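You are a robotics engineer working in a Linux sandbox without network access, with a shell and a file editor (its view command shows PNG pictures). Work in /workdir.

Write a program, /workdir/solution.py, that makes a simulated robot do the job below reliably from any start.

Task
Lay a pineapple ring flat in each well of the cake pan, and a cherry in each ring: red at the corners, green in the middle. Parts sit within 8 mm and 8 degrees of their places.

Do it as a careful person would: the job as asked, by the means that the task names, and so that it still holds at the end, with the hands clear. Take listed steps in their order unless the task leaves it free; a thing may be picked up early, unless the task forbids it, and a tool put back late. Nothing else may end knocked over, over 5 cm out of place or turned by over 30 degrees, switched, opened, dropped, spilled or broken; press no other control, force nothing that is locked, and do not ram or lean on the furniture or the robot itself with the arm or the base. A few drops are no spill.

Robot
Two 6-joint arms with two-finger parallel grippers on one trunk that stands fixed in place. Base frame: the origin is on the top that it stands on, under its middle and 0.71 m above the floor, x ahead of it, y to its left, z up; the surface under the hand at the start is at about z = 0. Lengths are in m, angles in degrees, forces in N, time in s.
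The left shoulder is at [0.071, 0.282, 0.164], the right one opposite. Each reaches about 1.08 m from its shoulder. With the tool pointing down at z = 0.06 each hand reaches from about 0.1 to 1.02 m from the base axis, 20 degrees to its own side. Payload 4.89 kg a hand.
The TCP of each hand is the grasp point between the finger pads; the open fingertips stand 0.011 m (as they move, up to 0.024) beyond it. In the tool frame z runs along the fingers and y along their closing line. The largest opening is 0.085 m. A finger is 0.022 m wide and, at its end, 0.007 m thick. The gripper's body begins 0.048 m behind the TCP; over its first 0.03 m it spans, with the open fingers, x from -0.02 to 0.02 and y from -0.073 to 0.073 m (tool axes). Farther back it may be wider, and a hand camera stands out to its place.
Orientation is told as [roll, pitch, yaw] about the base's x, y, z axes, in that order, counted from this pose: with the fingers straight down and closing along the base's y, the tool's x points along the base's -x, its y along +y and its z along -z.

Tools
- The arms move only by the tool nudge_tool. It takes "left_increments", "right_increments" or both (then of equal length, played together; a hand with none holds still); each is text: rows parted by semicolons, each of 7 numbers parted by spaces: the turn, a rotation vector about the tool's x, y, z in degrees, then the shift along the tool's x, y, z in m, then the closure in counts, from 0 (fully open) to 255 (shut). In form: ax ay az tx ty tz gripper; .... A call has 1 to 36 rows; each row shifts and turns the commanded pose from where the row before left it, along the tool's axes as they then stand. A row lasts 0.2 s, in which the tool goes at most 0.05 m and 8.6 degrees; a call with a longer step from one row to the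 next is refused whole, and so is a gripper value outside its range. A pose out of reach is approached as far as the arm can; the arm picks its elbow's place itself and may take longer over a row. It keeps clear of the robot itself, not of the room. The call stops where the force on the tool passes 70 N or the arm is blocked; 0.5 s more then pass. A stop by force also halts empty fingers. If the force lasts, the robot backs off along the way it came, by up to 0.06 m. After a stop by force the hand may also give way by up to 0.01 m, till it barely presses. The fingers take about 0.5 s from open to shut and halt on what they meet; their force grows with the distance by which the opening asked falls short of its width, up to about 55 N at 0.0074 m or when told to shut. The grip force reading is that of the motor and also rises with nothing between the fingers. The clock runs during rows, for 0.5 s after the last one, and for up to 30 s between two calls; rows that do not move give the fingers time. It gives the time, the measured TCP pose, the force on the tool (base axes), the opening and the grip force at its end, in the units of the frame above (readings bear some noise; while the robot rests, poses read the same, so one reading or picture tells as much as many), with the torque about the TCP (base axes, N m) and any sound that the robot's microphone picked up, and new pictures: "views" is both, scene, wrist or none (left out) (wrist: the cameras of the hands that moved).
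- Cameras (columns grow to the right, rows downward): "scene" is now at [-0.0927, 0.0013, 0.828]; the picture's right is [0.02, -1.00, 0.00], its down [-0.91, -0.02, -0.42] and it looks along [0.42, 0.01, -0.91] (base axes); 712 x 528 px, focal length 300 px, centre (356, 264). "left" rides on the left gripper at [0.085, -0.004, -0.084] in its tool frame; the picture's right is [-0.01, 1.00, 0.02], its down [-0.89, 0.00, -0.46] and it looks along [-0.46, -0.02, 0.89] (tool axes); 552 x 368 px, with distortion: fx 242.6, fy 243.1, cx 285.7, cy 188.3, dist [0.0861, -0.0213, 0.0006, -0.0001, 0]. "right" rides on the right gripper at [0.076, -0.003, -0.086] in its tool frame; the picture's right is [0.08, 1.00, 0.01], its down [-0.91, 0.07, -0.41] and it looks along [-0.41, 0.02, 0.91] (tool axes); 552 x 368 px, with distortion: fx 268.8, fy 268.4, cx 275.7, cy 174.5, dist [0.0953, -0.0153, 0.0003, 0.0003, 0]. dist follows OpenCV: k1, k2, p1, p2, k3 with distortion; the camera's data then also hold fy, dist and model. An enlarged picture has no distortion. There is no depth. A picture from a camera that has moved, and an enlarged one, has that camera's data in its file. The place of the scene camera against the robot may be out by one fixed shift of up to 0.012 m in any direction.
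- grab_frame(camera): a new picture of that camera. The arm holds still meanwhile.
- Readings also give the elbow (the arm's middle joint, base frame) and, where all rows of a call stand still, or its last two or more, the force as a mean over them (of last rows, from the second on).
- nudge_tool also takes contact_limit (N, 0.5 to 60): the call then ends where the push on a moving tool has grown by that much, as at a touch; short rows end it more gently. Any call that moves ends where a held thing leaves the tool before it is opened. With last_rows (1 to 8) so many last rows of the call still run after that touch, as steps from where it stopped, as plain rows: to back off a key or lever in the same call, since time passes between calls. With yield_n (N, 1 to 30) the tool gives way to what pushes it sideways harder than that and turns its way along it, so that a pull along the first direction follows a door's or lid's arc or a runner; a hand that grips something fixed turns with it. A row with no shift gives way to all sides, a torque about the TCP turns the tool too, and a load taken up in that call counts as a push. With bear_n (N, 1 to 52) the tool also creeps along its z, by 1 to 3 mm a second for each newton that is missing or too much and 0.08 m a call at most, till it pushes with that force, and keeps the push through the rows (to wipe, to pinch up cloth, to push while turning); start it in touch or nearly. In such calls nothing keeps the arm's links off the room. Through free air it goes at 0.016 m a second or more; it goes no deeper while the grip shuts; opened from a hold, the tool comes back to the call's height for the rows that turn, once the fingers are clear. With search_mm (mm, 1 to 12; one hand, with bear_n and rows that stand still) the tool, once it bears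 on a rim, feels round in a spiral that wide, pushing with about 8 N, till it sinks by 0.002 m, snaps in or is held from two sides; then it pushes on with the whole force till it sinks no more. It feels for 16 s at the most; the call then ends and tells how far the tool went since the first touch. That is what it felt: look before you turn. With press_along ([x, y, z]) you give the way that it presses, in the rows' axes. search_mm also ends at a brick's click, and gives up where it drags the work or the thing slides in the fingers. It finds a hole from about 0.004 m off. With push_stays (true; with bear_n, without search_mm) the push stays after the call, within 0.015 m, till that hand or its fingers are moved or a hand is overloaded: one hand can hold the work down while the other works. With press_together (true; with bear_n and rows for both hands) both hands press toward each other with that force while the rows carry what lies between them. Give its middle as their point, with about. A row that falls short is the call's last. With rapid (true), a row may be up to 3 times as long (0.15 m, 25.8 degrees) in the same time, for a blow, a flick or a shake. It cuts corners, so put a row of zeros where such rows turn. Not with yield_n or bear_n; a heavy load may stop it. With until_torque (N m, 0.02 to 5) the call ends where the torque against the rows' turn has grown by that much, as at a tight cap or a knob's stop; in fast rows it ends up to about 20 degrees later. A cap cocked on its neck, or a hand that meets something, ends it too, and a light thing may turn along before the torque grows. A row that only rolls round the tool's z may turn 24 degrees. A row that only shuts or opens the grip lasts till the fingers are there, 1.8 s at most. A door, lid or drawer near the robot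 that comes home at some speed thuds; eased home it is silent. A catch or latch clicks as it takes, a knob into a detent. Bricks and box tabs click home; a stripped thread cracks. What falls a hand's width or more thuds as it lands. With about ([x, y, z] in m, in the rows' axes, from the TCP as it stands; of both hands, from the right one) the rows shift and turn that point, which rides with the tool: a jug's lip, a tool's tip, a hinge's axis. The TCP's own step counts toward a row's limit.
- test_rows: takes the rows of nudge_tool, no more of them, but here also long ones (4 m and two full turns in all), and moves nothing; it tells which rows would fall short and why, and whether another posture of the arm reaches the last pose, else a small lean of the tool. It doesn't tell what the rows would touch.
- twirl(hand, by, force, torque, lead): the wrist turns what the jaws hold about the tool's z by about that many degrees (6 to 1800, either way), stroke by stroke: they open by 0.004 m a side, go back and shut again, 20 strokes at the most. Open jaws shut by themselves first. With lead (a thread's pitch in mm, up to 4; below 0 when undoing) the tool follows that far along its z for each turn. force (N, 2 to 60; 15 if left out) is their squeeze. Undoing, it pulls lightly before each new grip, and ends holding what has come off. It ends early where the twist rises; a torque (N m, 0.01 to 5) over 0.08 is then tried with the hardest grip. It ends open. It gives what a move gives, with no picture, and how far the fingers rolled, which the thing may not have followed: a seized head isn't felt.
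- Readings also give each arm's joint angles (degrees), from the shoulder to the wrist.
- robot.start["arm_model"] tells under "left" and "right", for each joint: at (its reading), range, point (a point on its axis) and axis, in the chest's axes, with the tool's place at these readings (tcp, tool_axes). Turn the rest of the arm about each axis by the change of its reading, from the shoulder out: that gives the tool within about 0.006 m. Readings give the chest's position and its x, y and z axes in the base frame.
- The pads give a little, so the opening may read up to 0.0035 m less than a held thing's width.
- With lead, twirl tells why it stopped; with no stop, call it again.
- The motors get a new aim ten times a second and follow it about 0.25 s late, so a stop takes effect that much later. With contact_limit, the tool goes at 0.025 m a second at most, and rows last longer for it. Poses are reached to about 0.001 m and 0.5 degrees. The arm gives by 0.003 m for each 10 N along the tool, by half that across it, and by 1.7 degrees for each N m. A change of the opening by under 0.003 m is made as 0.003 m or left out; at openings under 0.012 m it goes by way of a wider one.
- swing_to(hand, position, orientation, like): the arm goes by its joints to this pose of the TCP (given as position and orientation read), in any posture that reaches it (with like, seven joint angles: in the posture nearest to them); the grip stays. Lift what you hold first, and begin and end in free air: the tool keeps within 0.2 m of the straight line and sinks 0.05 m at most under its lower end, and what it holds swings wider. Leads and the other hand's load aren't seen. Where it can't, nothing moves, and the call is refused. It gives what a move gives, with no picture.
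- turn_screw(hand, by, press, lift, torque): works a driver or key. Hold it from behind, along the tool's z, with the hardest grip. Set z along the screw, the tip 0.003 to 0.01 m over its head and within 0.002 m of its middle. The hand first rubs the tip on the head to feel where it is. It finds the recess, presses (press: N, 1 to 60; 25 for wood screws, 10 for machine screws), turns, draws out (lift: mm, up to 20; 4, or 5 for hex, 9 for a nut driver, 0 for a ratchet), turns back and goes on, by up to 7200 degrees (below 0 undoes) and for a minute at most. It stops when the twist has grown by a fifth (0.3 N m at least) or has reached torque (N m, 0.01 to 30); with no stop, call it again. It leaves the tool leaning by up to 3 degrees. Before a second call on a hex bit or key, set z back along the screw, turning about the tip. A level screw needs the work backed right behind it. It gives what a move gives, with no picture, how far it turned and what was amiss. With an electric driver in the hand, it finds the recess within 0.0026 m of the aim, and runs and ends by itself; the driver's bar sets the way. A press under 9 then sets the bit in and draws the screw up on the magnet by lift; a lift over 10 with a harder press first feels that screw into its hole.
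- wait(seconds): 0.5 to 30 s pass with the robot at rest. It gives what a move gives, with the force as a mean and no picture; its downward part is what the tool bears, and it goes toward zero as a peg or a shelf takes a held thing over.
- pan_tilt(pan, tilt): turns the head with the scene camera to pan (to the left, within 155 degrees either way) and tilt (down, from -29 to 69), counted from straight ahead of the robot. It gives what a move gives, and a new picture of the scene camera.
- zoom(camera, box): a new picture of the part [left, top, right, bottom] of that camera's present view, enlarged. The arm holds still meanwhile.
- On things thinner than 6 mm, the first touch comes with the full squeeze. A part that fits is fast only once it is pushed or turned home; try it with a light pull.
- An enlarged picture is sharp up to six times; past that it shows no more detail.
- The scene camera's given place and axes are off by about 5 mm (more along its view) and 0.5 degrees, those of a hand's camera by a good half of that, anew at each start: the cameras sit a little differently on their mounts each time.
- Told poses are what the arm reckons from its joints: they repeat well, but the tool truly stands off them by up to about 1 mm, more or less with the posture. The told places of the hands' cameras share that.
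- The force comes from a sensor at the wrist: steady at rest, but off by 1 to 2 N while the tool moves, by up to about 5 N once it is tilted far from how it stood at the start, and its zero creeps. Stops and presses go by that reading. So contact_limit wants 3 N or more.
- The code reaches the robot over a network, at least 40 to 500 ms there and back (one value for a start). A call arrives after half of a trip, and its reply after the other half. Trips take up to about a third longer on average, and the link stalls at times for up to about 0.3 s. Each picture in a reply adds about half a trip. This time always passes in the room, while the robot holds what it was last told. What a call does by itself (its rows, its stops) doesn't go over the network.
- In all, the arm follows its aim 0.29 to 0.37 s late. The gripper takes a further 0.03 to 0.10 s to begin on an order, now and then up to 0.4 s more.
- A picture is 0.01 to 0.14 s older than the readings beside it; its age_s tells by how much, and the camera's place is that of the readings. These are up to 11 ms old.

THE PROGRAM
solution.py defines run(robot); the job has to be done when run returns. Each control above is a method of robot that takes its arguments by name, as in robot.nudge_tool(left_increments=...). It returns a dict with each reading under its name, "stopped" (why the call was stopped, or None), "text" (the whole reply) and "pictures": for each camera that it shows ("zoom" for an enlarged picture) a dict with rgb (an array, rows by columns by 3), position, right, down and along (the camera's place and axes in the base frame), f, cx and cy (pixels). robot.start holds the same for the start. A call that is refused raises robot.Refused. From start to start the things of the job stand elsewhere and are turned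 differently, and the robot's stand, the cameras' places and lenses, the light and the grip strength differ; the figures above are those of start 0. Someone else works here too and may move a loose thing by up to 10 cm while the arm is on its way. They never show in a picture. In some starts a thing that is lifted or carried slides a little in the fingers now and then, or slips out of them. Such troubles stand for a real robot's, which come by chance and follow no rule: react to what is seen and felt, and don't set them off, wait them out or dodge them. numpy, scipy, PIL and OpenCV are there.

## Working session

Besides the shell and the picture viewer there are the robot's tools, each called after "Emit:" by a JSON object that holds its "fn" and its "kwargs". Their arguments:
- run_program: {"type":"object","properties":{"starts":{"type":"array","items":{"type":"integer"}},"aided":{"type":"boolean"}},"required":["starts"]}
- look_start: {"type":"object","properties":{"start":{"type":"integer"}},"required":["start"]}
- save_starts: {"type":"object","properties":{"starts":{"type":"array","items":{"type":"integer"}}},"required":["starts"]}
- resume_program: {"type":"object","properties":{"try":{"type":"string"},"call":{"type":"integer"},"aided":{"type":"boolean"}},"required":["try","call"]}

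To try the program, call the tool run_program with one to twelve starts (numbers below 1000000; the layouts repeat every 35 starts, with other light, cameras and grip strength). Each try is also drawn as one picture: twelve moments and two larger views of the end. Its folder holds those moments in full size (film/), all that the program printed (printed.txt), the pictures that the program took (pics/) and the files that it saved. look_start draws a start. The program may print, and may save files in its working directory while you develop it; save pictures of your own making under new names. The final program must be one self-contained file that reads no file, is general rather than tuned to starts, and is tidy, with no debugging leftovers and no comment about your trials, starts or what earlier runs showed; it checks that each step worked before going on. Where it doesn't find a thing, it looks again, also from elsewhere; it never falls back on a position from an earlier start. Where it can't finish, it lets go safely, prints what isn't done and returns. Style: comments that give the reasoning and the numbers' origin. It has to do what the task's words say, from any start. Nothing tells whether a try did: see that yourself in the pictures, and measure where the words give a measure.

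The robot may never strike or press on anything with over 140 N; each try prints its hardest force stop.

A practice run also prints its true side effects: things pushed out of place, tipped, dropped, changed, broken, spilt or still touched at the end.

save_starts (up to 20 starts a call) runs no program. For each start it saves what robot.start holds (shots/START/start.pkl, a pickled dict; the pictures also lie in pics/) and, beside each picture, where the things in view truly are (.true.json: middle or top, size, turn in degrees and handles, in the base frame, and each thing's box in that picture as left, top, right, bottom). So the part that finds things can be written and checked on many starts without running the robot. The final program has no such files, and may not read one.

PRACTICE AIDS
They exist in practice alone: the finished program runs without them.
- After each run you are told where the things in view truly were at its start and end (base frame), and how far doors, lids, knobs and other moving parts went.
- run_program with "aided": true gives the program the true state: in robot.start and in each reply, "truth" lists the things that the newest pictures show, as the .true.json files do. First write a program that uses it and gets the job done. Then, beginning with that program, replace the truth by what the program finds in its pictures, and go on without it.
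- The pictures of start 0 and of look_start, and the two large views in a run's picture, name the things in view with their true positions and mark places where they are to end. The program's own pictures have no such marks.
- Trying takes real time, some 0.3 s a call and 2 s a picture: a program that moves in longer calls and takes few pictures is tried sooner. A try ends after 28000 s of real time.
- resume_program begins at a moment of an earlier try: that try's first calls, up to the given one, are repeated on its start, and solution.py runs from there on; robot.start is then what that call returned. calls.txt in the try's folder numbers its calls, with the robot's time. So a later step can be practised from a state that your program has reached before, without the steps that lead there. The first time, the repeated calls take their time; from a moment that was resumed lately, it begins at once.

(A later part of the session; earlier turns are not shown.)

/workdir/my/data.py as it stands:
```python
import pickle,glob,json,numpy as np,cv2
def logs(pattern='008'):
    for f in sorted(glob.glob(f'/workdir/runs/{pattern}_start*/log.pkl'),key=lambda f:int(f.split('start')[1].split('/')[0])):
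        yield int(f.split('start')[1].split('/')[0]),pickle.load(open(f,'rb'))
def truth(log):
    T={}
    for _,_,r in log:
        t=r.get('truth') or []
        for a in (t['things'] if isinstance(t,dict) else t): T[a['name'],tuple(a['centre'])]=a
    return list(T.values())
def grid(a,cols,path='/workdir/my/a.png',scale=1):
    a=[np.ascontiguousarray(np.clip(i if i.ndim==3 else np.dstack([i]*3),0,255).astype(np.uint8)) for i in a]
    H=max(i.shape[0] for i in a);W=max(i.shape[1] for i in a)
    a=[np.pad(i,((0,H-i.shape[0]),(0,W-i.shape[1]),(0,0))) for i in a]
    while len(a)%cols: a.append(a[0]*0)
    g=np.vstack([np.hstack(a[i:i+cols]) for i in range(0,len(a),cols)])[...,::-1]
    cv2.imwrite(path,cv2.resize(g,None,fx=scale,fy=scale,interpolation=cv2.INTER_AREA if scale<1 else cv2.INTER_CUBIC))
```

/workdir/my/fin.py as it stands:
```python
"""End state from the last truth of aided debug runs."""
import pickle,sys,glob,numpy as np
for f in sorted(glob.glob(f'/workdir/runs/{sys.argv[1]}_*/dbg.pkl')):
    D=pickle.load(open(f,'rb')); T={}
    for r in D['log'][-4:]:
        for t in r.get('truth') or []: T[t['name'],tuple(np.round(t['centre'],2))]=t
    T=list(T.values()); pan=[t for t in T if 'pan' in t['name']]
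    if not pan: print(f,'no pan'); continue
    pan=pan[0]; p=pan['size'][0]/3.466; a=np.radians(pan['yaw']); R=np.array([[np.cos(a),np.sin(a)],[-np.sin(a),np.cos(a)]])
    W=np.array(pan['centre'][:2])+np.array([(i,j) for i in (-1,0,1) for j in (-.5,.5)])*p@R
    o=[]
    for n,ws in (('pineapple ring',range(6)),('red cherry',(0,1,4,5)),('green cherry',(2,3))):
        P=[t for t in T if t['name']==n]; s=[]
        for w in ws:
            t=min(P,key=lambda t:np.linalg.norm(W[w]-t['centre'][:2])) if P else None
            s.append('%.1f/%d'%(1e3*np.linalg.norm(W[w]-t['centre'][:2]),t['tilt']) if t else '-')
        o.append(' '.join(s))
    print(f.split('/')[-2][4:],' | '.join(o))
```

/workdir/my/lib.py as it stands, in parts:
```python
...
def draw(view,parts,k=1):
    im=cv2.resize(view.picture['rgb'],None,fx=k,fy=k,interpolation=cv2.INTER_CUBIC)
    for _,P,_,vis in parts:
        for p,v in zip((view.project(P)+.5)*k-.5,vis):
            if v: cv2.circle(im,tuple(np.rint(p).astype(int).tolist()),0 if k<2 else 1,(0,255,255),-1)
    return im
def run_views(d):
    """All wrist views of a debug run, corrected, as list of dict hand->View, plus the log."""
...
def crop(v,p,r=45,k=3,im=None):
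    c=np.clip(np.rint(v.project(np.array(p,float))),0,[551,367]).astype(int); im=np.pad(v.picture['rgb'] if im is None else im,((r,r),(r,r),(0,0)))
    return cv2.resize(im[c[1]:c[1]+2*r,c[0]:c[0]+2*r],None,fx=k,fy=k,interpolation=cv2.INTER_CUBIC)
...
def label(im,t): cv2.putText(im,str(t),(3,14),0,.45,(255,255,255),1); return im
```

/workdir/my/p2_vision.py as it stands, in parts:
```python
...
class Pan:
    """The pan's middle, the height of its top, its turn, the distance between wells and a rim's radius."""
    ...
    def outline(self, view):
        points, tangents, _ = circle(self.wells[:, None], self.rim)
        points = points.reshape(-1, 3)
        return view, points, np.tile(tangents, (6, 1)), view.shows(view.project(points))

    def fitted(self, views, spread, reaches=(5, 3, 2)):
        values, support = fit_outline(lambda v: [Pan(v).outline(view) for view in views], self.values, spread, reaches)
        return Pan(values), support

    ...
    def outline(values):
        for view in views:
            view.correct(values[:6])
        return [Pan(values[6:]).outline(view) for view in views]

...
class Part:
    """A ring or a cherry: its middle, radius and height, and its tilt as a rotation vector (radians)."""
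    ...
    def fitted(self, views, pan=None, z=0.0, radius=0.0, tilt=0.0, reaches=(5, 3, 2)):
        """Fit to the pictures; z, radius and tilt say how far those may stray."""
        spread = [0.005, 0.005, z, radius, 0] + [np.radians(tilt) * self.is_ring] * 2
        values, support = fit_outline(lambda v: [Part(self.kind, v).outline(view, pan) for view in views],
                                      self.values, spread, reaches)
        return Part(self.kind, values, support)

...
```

```bash
cd /workdir/my; python3 fin.py 032; for d in ../runs/032_*; do echo "== $d"; grep -n "TROUBLE\|SOUND" $d/dbg.txt | cut -c1-170;  grep -A2 CENTRED $d/dbg.txt | grep laid | sed 's/.*off/off/' | tr '\n' ' '; echo; done; n=$(grep -n "TROUBLE in grip" ../runs/032_start142/dbg.txt | cut -d: -f1); sed -n "$((n-16)),$((n+3))p" ../runs/032_start142/dbg.txt | cut -c1-260; grep -n "70" ../runs/032_start142/calls.txt | grep -i stop | head
```

```text
start1022 0.8/0 0.8/0 1.6/0 3.5/0 1.7/0 3.0/0 | 0.8/0 0.8/0 2.2/0 3.0/0 | 1.6/0 3.5/0
start142 1.4/0 2.6/0 2.3/0 1.0/0 0.2/0 1.6/0 | 0.8/0 1.9/0 1.3/0 1.1/0 | 2.9/0 2.2/0
start149 1.1/0 1.6/0 0.8/0 1.7/0 2.0/0 2.0/0 | 1.8/0 2.3/0 1.1/0 3.0/0 | 0.5/0 2.3/0
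start152 1.7/0 0.2/0 4.2/0 3.1/0 1.1/0 2.5/0 | 1.7/0 2.1/0 1.1/0 2.1/0 | 2.8/0 2.7/0
start156 1.8/0 1.8/0 1.4/0 1.5/0 1.4/0 0.5/0 | 1.5/0 2.8/0 1.8/0 1.1/0 | 0.5/0 0.7/0
start161 4.7/0 1.1/0 4.6/0 0.6/0 1.7/0 2.2/0 | 2.5/0 2.0/0 1.4/0 2.2/0 | 3.6/0 0.6/0
start162 0.8/0 1.0/0 1.9/0 1.7/0 0.4/0 1.6/0 | 1.6/0 0.8/0 1.8/0 0.8/0 | 1.2/0 0.6/0
start174 3.7/0 2.1/0 1.4/0 0.4/0 3.9/0 1.7/0 | 4.9/0 2.1/0 3.0/0 0.6/0 | 0.7/0 1.2/0
== ../runs/032_start1022
off 1.4 seat 1 off 0.4 seat 4 
== ../runs/032_start142
216: 790.0 TROUBLE in grip pic 87 the fingers found no green cherry
off 1.3 seat 0 off 0.7 seat 4 
== ../runs/032_start149
201: 679.6 TROUBLE in find_again pic 82 a green cherry is not where it was
off 1.3 seat 0 off 0.3 seat 2 off 1.6 seat 4 
== ../runs/032_start152
off 0.9 seat 1 off 0.7 seat 5 
== ../runs/032_start156
129: 458.1 TROUBLE in find_again pic 58 a red cherry is not where it was
off 0.2 seat 0 off 0.7 seat 2 off 0.5 seat 4 
== ../runs/032_start161
off 0.4 seat 1 off 0.7 seat 5 
== ../runs/032_start162
off 0.4 seat 0 off 0.2 seat 2 off 0.8 seat 4 
== ../runs/032_start174
off 1.9 seat 1 off 1.0 seat 5 off 1.1 seat 2 
 713.5      pan s0.89 pan [219.1, -85.6, 27.9] yaw47.5 pitch84.1 err [0.1, -0.6, -0.1]
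 715.6   held pic 84 green [189.0, -56.6, 40.6] r8.9 h17.3 tilt0.0 s0.73 err [1.0, -0.6, -0.4] ttilt 0 in hand [0.7, -1.4, 28.5] F 2.8
 715.6      pan s0.85 pan [219.3, -85.4, 27.9] yaw47.4 pitch84.1 err [0.3, -0.4, -0.1]
 720.4   touch None F [0.  0.8 0.3] miss [-0.5, -0.4, 0.6] lean 0.0 depth 26.5
 725.8   settle miss [-0.5, 0.3, -0.4]
 728.9   touch None F [-0.4 -0.2  0. ] miss [0.3, 0.6, 0.2] lean 0.0 depth 26.5
 734.9      pan s0.91 pan [219.1, -85.5, 27.9] yaw47.4 pitch84.1 err [0.1, -0.5, -0.1]
 734.9   laid green [188.7, -56.1, 9.9] r9.0 h17.3 tilt0.0 s0.00 err [1.7, -1.1, -0.1] ttilt 0 off 1.1 seat 3
 734.9 PLAN green well 2 right take [0.291, -0.41, 0.09, 0.0, 10.0] lay [15.0, 10.0] aside -6.7 clr 10.0 tests 49
 740.5   seen pic 86 green [291.0, -409.2, 9.9] r8.6 h17.3 tilt0.0 s0.94 err [1.0, -0.2, -0.1] ttilt 0
 742.9   seen pic 87 green [291.3, -409.4, 9.9] r8.6 h17.3 tilt0.0 s0.97 err [1.3, -0.4, -0.1] ttilt 0
 747.0   STOP stopped in row 16 (right hand): the force on the tool changed by as much as was asked; the commanded pose now lies on the row's line, as far along as the tool got
 747.0   touch 5.1 F [0.5 0.8 1. ] miss [-0.0, 0.0, 11.8] lean 10.0 depth 26.5
 751.2   settle miss [0.0, 0.0, 0.4]
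 770.0   STOP stopped in row 3 (right hand): the force on the tool passed its limit at 70 N (the readings are from after the stop); the commanded pose is now the measured one
 788.7   STOP stopped in row 3 (right hand): the force on the tool passed its limit at 70 N (the readings are from after the stop); the commanded pose is now the measured one
 790.0 TROUBLE in grip pic 87 the fingers found no green cherry
 860.3      pan s0.95 pan [219.5, -85.6, 27.9] yaw47.6 pitch84.1 err [0.5, -0.6, -0.1]
 860.3 inspect pic 97 
        ring [247.7, -112.5, 9.1] r25.4 h11.8 tilt0.0 s1.00 err [-0.3, -0.5, 1.1] ttilt 0 seat 2 
```

```bash
cd /workdir/my; grep -n "" ../runs/032_start142/calls.txt | awk -F: '$1>=300 && $1<=332' | cut -c1-260; sed -n "240,265p" ../runs/032_start142/dbg.txt | cut -c1-220; cat > t32.py <<'E'
from lib import *
ims=[]
d='032_start142'
D,get=run_views(d)
for k in (86,87,98,99):
    v=get(k); ims.append(label(v.picture['rgb'].copy(),f'{d} {k}'))
    print(k,[(t['name'],np.round(np.array(t['centre'])*1e3).tolist(),t['yaw'],t['tilt'],t['size'],t.get('foot_top_z')) for t in D['log'][k].get('truth') or [] if ('green' in t['name'] or 'small' in t['name']) and t['centre'][1]<-.25])
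cv2.imwrite('a.png',np.vstack([np.hstack(ims[i:i+2]) for i in (0,2)])[...,::-1])
E
python3 t32.py
```

```text
300:300 764.0 s nudge_tool
301:301 766.2 s nudge_tool
302:302 768.4 s nudge_tool
303:303 770.0 s nudge_tool
304:304 771.5 s nudge_tool
305:305 773.6 s nudge_tool
306:306 776.2 s nudge_tool
307:307 778.3 s nudge_tool
308:308 780.5 s nudge_tool
309:309 782.6 s nudge_tool
310:310 784.8 s nudge_tool
311:311 787.0 s nudge_tool
312:312 788.7 s nudge_tool
313:313 790.0 s nudge_tool
314:314 791.6 s nudge_tool
315:315 794.0 s nudge_tool
316:316 794.3 s test_rows
317:317 799.2 s nudge_tool
318:318 802.0 s nudge_tool
319:319 804.5 s nudge_tool
320:320 806.9 s nudge_tool
321:321 809.8 s nudge_tool
322:322 812.2 s nudge_tool
323:323 818.1 s nudge_tool
324:324 823.7 s nudge_tool
325:325 841.9 s test_rows
326:326 847.2 s nudge_tool
327:327 847.7 s test_rows
328:328 851.9 s nudge_tool
329:329 852.4 s test_rows
330:330 856.5 s nudge_tool
331:331 857.0 s test_rows
332:332 860.3 s nudge_tool
        green [188.4, -56.9, 9.9] r9.0 h17.3 tilt0.0 s0.00 err [1.4, -1.9, -0.1] ttilt 0 seat 3 
        red [130.4, -121.4, 9.9] r9.0 h17.3 tilt0.0 s0.00 err [0.4, -2.4, -0.1] ttilt 0 seat 1 
        green [287.5, -409.2, 13.9] r8.6 h17.3 tilt0.0 s0.99 err [-0.5, -0.2, 3.9] ttilt 0 seat None
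 892.6 PLAN green well 2 right take [0.288, -0.408, 0.09, 75.0, 20.0] lay [75.0, 20.0] aside -9.3 clr 10.0 tests 57
 897.8   seen pic 98 green [287.8, -409.4, 9.9] r8.8 h17.3 tilt0.0 s0.84 err [-0.2, -0.4, -0.1] ttilt 0
 900.2   seen pic 99 green [287.7, -409.5, 9.9] r8.8 h17.3 tilt0.0 s0.94 err [-0.3, -0.5, -0.1] ttilt 0
 904.5   STOP stopped in row 17 (right hand): the force on the tool changed by as much as was asked; the commanded pose now lies on the row's line, as far along as the tool got
 904.5   touch 3.4 F [0.6 0.1 1.7] miss [0.1, -0.3, 10.1] lean 20.0 depth 26.5
 907.0   settle miss [0.3, -0.1, -0.2]
 915.9   grip 0.0164 1.6 [-0.2 -0.2  1. ] ['17.4:0.0', '17.1:0.0', '16.7:0.1', '16.4:0.0', '16.1:0.1', '15.7:0.3', '15.4:0.6', '15.1:0.1', '14.7:0.1', '14.4:0.3', '14.1:0.5', '13.7:0.1', '13.4:0.1', '13.1:0.3', '12.7:0.9
 918.4   held pic 100 green [287.9, -409.2, 58.0] r8.8 h17.3 tilt0.0 s1.00 err [0.9, -0.2, 0.0] ttilt 0 in hand [-9.2, -0.4, 26.1] F 1.3
 922.9   held pic 101 green [248.3, -113.3, 52.2] r8.8 h17.3 tilt0.0 s0.89 err [0.3, -0.3, 0.2] ttilt 0 in hand [-8.6, -0.1, 26.3] F 2.0
 922.9      pan s1.00 pan [219.8, -85.1, 27.9] yaw47.4 pitch84.1 err [0.8, -0.1, -0.1]
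 925.1   held pic 102 green [247.8, -112.6, 39.6] r8.8 h17.3 tilt0.0 s1.00 err [-0.2, -0.6, -0.4] ttilt 0 in hand [-8.5, -0.2, 26.3] F 1.3
 925.1      pan s1.00 pan [219.8, -85.2, 27.9] yaw47.4 pitch84.1 err [0.8, -0.2, -0.1]
 929.7   touch None F [0.  0.  0.7] miss [0.2, -0.3, -0.0] lean 20.0 depth 26.5
 929.7   settle miss [0.2, -0.3, -0.0]
 932.8   touch None F [ 0.  -0.1  0.6] miss [0.4, -0.3, 0.4] lean 20.0 depth 26.5
 938.7      pan s1.00 pan [219.6, -85.2, 27.9] yaw47.4 pitch84.1 err [0.6, -0.2, -0.1]
 938.7   laid green [247.6, -111.6, 9.9] r9.0 h17.3 tilt0.0 s0.00 err [-0.4, -0.6, -0.1] ttilt 0 off 3.6 seat 2
 963.5      pan s0.94 pan [219.6, -85.5, 27.9] yaw47.5 pitch84.1 err [0.6, -0.5, -0.1]
 963.5 inspect pic 107 
        ring [247.9, -112.4, 8.6] r25.5 h11.8 tilt0.0 s1.00 err [-0.1, -0.4, 0.6] ttilt 0 seat 2 
        ring [245.5, 4.2, 8.6] r25.4 h11.8 tilt0.0 s1.00 err [0.5, 0.2, 0.6] ttilt 0 seat 5 
        ring [193.6, -176.7, 9.2] r25.4 h11.8 tilt0.0 s0.99 err [0.6, -0.7, 1.2] ttilt 0 seat 0 
        ring [306.5, -51.8, 9.0] r25.4 h11.8 tilt0.0 s0.99 err [0.5, -0.8, 1.0] ttilt 0 seat 4 
86 [('green cherry', [290.0, -409.0, 10.0], -126.0, 0, [0.018, 0.018, 0.018], [0.002, 0.019]), ('small steel tray', [287.0, -344.0, 2.0], -123.0, 0, [0.13, 0.177, 0.008], [-0.002, 0.005])]
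87 [('green cherry', [290.0, -409.0, 10.0], -126.0, 0, [0.018, 0.018, 0.018], [0.002, 0.019]), ('small steel tray', [287.0, -344.0, 2.0], -123.0, 0, [0.13, 0.177, 0.008], [-0.002, 0.005])]
98 [('green cherry', [288.0, -409.0, 10.0], -139.0, 0, [0.018, 0.018, 0.018], [0.002, 0.019]), ('small steel tray', [287.0, -344.0, 2.0], -123.0, 0, [0.13, 0.177, 0.008], [-0.002, 0.005])]
99 [('green cherry', [288.0, -409.0, 10.0], -139.0, 0, [0.018, 0.018, 0.018], [0.002, 0.019]), ('small steel tray', [287.0, -344.0, 2.0], -123.0, 0, [0.13, 0.177, 0.008], [-0.002, 0.005])]
```

View /workdir/my/a.png

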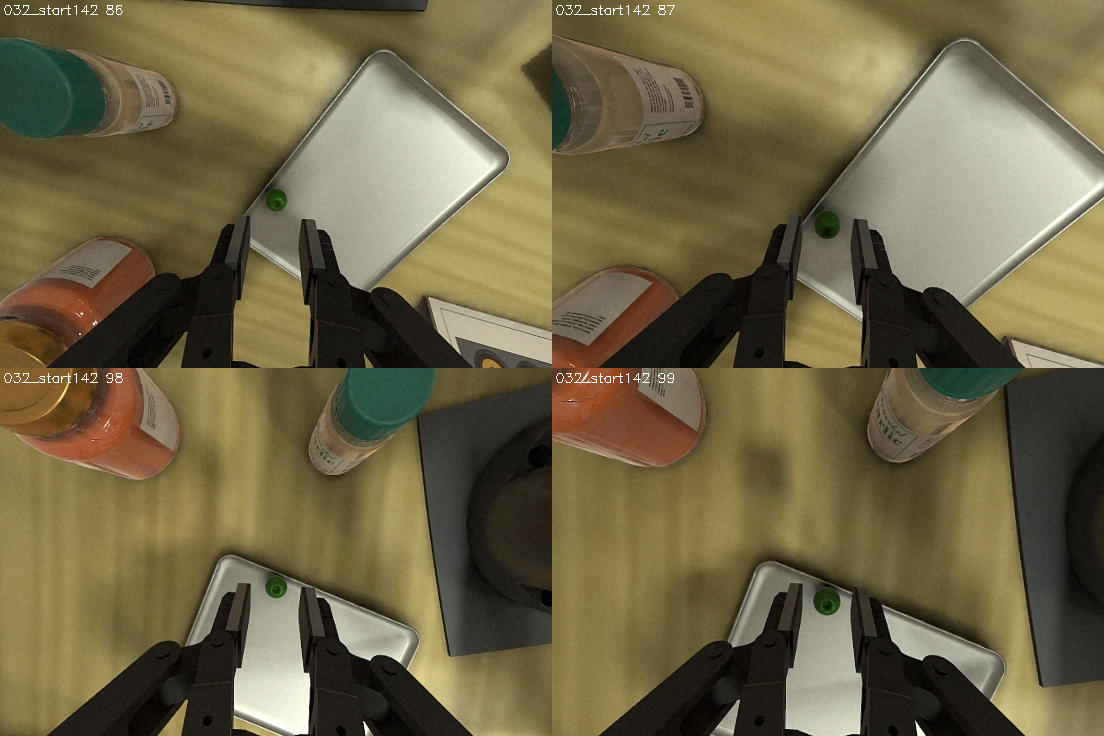

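```bash
cd /workdir/my; grep "915.9" ../runs/032_start142/dbg.txt; grep -l "passed its limit" ../runs/0[23]*/dbg.txt; grep -B4 -A2 "passed its limit" ../runs/02[2-9]*/dbg.txt ../runs/03[01]*/dbg.txt | cut -c1-330 | head -70
```

```text
 915.9   grip 0.0164 1.6 [-0.2 -0.2  1. ] ['17.4:0.0', '17.1:0.0', '16.7:0.1', '16.4:0.0', '16.1:0.1', '15.7:0.3', '15.4:0.6', '15.1:0.1', '14.7:0.1', '14.4:0.3', '14.1:0.5', '13.7:0.1', '13.4:0.1', '13.1:0.3', '12.7:0.9', '12.4:1.0', '12.1:0.2', '17.4:0.0', '17.1:0.1', '16.7:0.1', '16.4:1.6']
../runs/022_start161/dbg.txt
../runs/032_start142/dbg.txt
../runs/022_start161/dbg.txt- 594.3   seen pic 80 red [262.8, -343.7, 9.3] r11.1 h20.8 tilt0.0 s0.91 err [0.8, 0.3, -0.7] ttilt 0
../runs/022_start161/dbg.txt- 598.7   STOP stopped in row 18 (right hand): the force on the tool changed by as much as was asked; the commanded pose now lies on the row's line, as far along as the tool got
../runs/022_start161/dbg.txt- 598.7   touch 1.5 F [0.6 0.  0.6] miss [0.4, 0.3, 6.8] lean 10.0 depth 31.9
../runs/022_start161/dbg.txt- 602.9   settle miss [0.1, -0.2, -0.1]
../runs/022_start161/dbg.txt: 623.6   STOP stopped in row 4 (right hand): the force on the tool passed its limit at 70 N (the readings are from after the stop); the commanded pose is now the measured one
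../runs/022_start161/dbg.txt- 638.4 TROUBLE in grip pic 80 the fingers found no red cherry
../runs/022_start161/dbg.txt- 694.3      pan s0.85 pan [349.4, -16.5, 30.8] yaw81.7 pitch106.7 err [0.4, -0.5, -0.2]
```

```bash
cd /workdir/my; cat > t33.py <<'E'
from lib import *
d='032_start142'
D,get=run_views(d); V=[get(86),get(87)]; pan=Pan(D['pan'])
felt=Part('green',[.2913,-.4094,.002+.0173/2,.0086,.0173]); s=felt.fitted(V,pan,radius=.0005); print(s.values*1e3,s.support)
for v in V: print(v.tcp*1e3, v.tool[:,0], v.position*1e3)
ims=[crop(v,s.place,30,8) for v in V]+[crop(v,s.place,30,8,draw(v,[s.outline(v)])) for v in V]
cv2.imwrite('a.png',np.hstack(ims)[...,::-1])
E
python3 t33.py; grep "cal \|grip\|PLAN [rg][er]" ../runs/032_start142/dbg.txt | cut -c1-250; cat gr.py
```

```text
[ 290.8  -409.33   10.65    8.53   17.3     0.      0.  ] 0.953125
[ 291.7 -409.4   89. ] [-0.98 -0.01  0.17] [ 220.49 -412.07  192.4 ]
[ 289.4 -409.2   51.7] [-0.98 -0.01  0.17] [ 218.19 -411.97  154.8 ]
  72.1 cal right [-0.6, -1.0, -7.2, 5.8, 0.3, -2.7] pan [219.1, -84.8, 27.9] yaw47.9 pitch84.1 err [0.1, 0.2, -0.1] sugar 0.20
 105.5 cal left [0.3, -1.8, 0.7, -2.5, 2.2, 0.4] pan [219.3, -85.2, 27.8] yaw48.1 pitch84.2 err [0.3, -0.2, -0.2] sugar 0.15
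 156.3   grip 0.0512 4.6 [ 0.  -0.1 -0.2] ['52.5:0.1', '51.8:0.0', '51.1:0.7', '50.5:4.6']
 212.3   grip 0.0516 2.4 [-0.4  0.4 -0.4] ['52.5:0.0', '51.8:0.0', '51.1:2.4']
 252.3   grip 0.0512 3.0 [0.  0.6 0.8] ['52.5:0.1', '51.8:0.1', '51.1:0.0', '50.5:3.0']
 296.9   grip 0.05 4.6 [0.1 0.7 0.4] ['52.5:0.1', '51.8:0.1', '51.1:0.0', '50.5:0.1', '49.8:0.0', '49.1:4.6']
 340.1   grip 0.0508 3.7 [-0.2  0.4  0.1] ['52.5:0.0', '51.8:0.0', '51.1:0.0', '50.5:0.2', '49.8:3.7']
 395.6   grip 0.0512 2.7 [ 0.   0.6 -0.1] ['52.5:0.2', '51.8:0.1', '51.1:2.7']
 420.4 PLAN red well 5 right take [0.209, -0.342, 0.09, 45.0, 20.0] lay [90.0, 20.0] aside -9.4 clr 10.0 tests 34
 456.9   grip 0.0148 2.0 [0.  0.1 0.5] ['17.4:0.0', '17.1:0.0', '16.7:0.0', '16.4:0.0', '16.1:0.1', '15.7:0.0', '15.4:0.1', '15.1:0.3', '14.7:0.1', '14.4:2.0']
 485.6 PLAN red well 4 right take [0.237, -0.313, 0.09, 45.0, 10.0] lay [180.0, 10.0] aside -6.7 clr 10.0 tests 37
 522.4   grip 0.0152 2.0 [0.4 0.2 0.7] ['17.4:0.0', '17.1:0.2', '16.7:0.1', '16.4:0.0', '16.1:0.0', '15.7:0.0', '15.4:0.2', '15.1:2.0']
 558.6 PLAN red well 1 right take [0.27, -0.383, 0.089, 15.0, 10.0] lay [90.0, 10.0] aside -6.7 clr 10.0 tests 40
 593.1   grip 0.0156 1.1 [0.5 0.1 0.3] ['17.4:0.1', '17.1:0.1', '16.7:0.0', '16.4:0.0', '16.1:0.0', '15.7:1.1']
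 622.5 PLAN red well 0 right take [0.332, -0.352, 0.09, 75.0, 20.0] lay [75.0, 20.0] aside -9.4 clr 10.0 tests 43
 649.3   grip 0.0156 1.2 [ 0.7 -0.6  0.1] ['17.4:0.1', '17.1:0.1', '16.7:0.1', '16.4:0.0', '16.1:0.0', '15.7:1.2']
 675.1 PLAN green well 3 right take [0.304, -0.323, 0.088, 75.0, 0.0] lay [75.0, 0.0] aside 0.0 clr 10.0 tests 46
 706.2   grip 0.0156 2.4 [ 0.3  0.5 -0.2] ['17.4:0.1', '17.1:0.2', '16.7:0.0', '16.4:0.1', '16.1:0.5', '15.7:0.5', '15.4:0.5', '15.1:2.4']
 734.9 PLAN green well 2 right take [0.291, -0.41, 0.09, 0.0, 10.0] lay [15.0, 10.0] aside -6.7 clr 10.0 tests 49
 790.0 TROUBLE in grip pic 87 the fingers found no green cherry
 892.6 PLAN green well 2 right take [0.288, -0.408, 0.09, 75.0, 20.0] lay [75.0, 20.0] aside -9.3 clr 10.0 tests 57
 915.9   grip 0.0164 1.6 [-0.2 -0.2  1. ] ['17.4:0.0', '17.1:0.0', '16.7:0.1', '16.4:0.0', '16.1:0.1', '15.7:0.3', '15.4:0.6', '15.1:0.1', '14.7:0.1', '14.4:0.3', '14.1:0.5', '13.7:0.1', '13.4:0.1', '13.1:0.3', '12.7:0.9', '12.4:1.0', '12.1:0.2', '17
"""Cherry grips: how far under the seen width the pads bore, by lean."""
import glob,re,sys,numpy as np,collections
R=collections.defaultdict(list)
for f in sorted(sum([glob.glob(f'/workdir/runs/{r}_*/dbg.txt') for r in sys.argv[1:]],[])):
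    for l in open(f):
        m=re.search(r'PLAN (\w+) well \d (\w).* lay \[([-\d.]+), ([-\d.]+)\] aside (\S+)',l)
        if m: kind,lean,aside=m[1],float(m[4]),round(float(m[5]))
        m=re.search(r'seen pic .* r([\d.]+) ',l)
        if m: r=float(m[1])
        m=re.search(r'  grip (\S+) (\S+)',l)
        if m and kind!='ring': R[lean,aside].append((round(2*r-1e3*float(m[1]),1),float(m[2])))
for k in sorted(R): print(k,' '.join('%.1f%s'%(a,'!%.0f'%b if b>3.5 else '') for a,b in sorted(R[k])))
```

View /workdir/my/a.png

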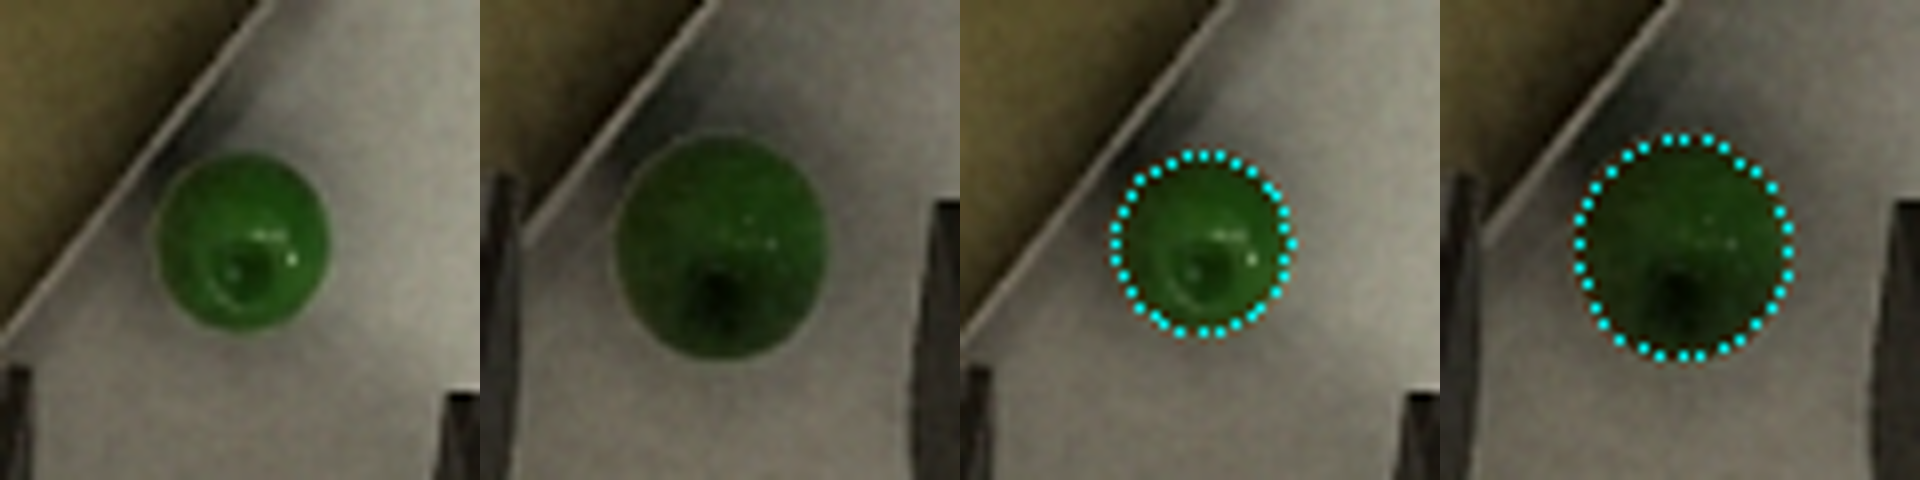

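```bash
cd /workdir/my; sed -n 288,297p ../runs/032_start142/calls.txt; cat > ../solution.py <<'E'
import numpy as np
def run(robot):
    c=lambda w:int(round((.0852-w)/.000334))
    print(robot.start['right_position'],robot.start['right_width'])
    for k in range(17):
        n=c(.0174)+k
        r=robot.nudge_tool(right_increments='; '.join(f'0 0 0 0 0 0 {x}' for x in [n-28]*2+[n]*2),views='wrist')
        T=[(t['centre'],t['tilt']) for t in r.get('truth') or [] if 'green' in t['name'] and t['centre'][1]<-.3]
        print(k,r['right_width'],r['right_grasp_force'],r['right_contact_force'],r['right_position'],T,bool(r['stopped']))
    raise SystemError('experiment only')
E
```

```text
288 735.4 s test_rows
289 735.7 s test_rows
290 740.5 s nudge_tool
291 742.9 s nudge_tool
292 747.0 s nudge_tool
293 749.5 s nudge_tool
294 751.2 s nudge_tool
295 753.2 s nudge_tool
296 755.4 s nudge_tool
297 757.5 s nudge_tool
```

Emit:
{"fn": "resume_program", "kwargs": {"try": "032_start142", "call": 294, "aided": true}}

```text
start 142: the program crashed; ended at 791 s after 17 calls; force stops 0; side effects: cake cherry1 is still touched; picture: runs/033_start142/film.png
truly, at the start (base frame, m): grey cake pan middle [0.219, -0.085, 0.013], turned 48.0 degrees; pineapple ring middle [0.218, 0.288, 0.008], turned 76.0 degrees; pineapple ring middle [0.197, 0.207, 0.008], turned 123.0 degrees; pineapple ring middle [0.299, 0.267, 0.008], turned 170.0 degrees; pineapple ring middle [0.279, 0.187, 0.008], turned -143.0 degrees; pineapple ring middle [0.38, 0.246, 0.008], turned -96.0 degrees; pineapple ring middle [0.36, 0.166, 0.008], turned -49.0 degrees; red cherry middle [0.237, -0.312, 0.01], turned 117.0 degrees; green cherry middle [0.292, -0.41, 0.01], turned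 -125.0 degrees; red cherry middle [0.271, -0.383, 0.01], turned 37.0 degrees; green cherry middle [0.303, -0.322, 0.01], turned -57.0 degrees; red cherry middle [0.332, -0.352, 0.01], turned 22.0 degrees; lid middle [0.372, -0.549, 0.087], turned -22.0 degrees; cake leaflet middle [0.507, -0.105, 0.126], turned -102.0 degrees; apricot jam jar middle [0.372, -0.549, 0.044], turned -22.0 degrees; small steel tray middle [0.289, -0.345, 0.002], turned -123.0 degrees
truly, at the end (base frame, m): grey cake pan middle [0.219, -0.085, 0.013], turned 48.0 degrees; pineapple ring middle [0.188, -0.056, 0.008], turned 75.0 degrees; pineapple ring middle [0.13, -0.121, 0.008], turned 122.0 degrees; pineapple ring middle [0.306, -0.051, 0.008], turned 108.0 degrees; pineapple ring middle [0.193, -0.176, 0.008], turned -143.0 degrees; pineapple ring middle [0.245, 0.004, 0.008], turned -96.0 degrees; pineapple ring middle [0.248, -0.112, 0.008], turned -50.0 degrees; green cherry middle [0.288, -0.409, 0.01], turned -136.0 degrees; red cherry middle [0.245, 0.005, 0.01], turned 168.0 degrees; red cherry middle [0.13, -0.119, 0.01], turned 112.0 degrees; green cherry middle [0.187, -0.055, 0.01], turned -58.0 degrees; red cherry middle [0.194, -0.176, 0.01], turned 22.0 degrees; small steel tray middle [0.287, -0.346, 0.002], turned -123.0 degrees; spice jar middle [0.222, -0.506, 0.044], turned 103.0 degrees; apricot jam jar middle [0.372, -0.549, 0.044], turned -22.0 degrees; cake leaflet middle [0.507, -0.105, 0.126], turned -102.0 degrees
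truly, parts that move: microwave time dial turns from 0 (shut) to 330 (open) degrees: 0 at the start, 0 to 0 on the way, 0 at the end
[0.2891, -0.4091, 0.0397] 0.0284
0 0.0172 0.0 [0.2, 0.3, 0.3] [0.2892, -0.4091, 0.0397] [([0.29, -0.409, 0.01], 0)] False
1 0.0172 0.1 [0.0, 0.3, -0.3] [0.2892, -0.4091, 0.0397] [([0.29, -0.409, 0.01], 0)] False
2 0.0164 0.1 [0.1, 0.2, 0.0] [0.2892, -0.4091, 0.0397] [([0.29, -0.409, 0.01], 0)] False
3 0.0164 0.1 [0.1, 0.2, 0.1] [0.2892, -0.4091, 0.0397] [([0.29, -0.409, 0.01], 0)] False
4 0.0164 0.0 [0.0, 0.4, 0.0] [0.2891, -0.4091, 0.0396] [([0.291, -0.409, 0.01], 0)] False
5 0.0156 0.4 [-0.1, 0.1, 0.7] [0.2892, -0.4091, 0.0397] [([0.291, -0.409, 0.011], 0)] False
6 0.0156 0.3 [-0.2, 0.3, 0.1] [0.2892, -0.4091, 0.0397] [([0.29, -0.409, 0.011], 0)] False
7 0.0156 0.0 [0.1, 0.4, 0.4] [0.2892, -0.4091, 0.0397] [([0.29, -0.409, 0.01], 0)] False
8 0.0144 0.4 [-0.4, 1.0, 2.0] [0.2892, -0.409, 0.0402] [([0.29, -0.409, 0.011], 5)] False
9 0.0152 2.5 [0.0, 0.5, -0.2] [0.2892, -0.409, 0.04] [([0.29, -0.409, 0.011], 0)] False
10 0.014 0.6 [0.3, -0.2, 1.7] [0.2895, -0.409, 0.0403] [([0.289, -0.409, 0.01], 1)] False
11 0.0124 2.8 [-0.1, 0.4, 1.3] [0.2901, -0.4091, 0.0414] [([0.289, -0.409, 0.011], 14)] True
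12 0.0132 0.1 [-0.2, -0.2, 0.9] [0.2901, -0.4091, 0.0416] [([0.288, -0.41, 0.01], 0)] False
13 0.0132 0.0 [-0.3, 0.2, 0.0] [0.29, -0.409, 0.0414] [([0.288, -0.409, 0.01], 0)] False
14 0.0124 0.1 [-0.1, 0.2, 0.4] [0.29, -0.409, 0.0415] [([0.288, -0.409, 0.01], 0)] False
15 0.0124 0.1 [0.0, 0.1, 0.9] [0.29, -0.409, 0.0416] [([0.288, -0.409, 0.01], 0)] False
16 0.0124 0.1 [-0.2, 0.2, 0.0] [0.29, -0.409, 0.0415] [([0.288, -0.409, 0.01], 0)] False
Traceback (most recent call last):
  File "solution.py", line 10, in run
    raise SystemError('experiment only')
SystemError: experiment only
```

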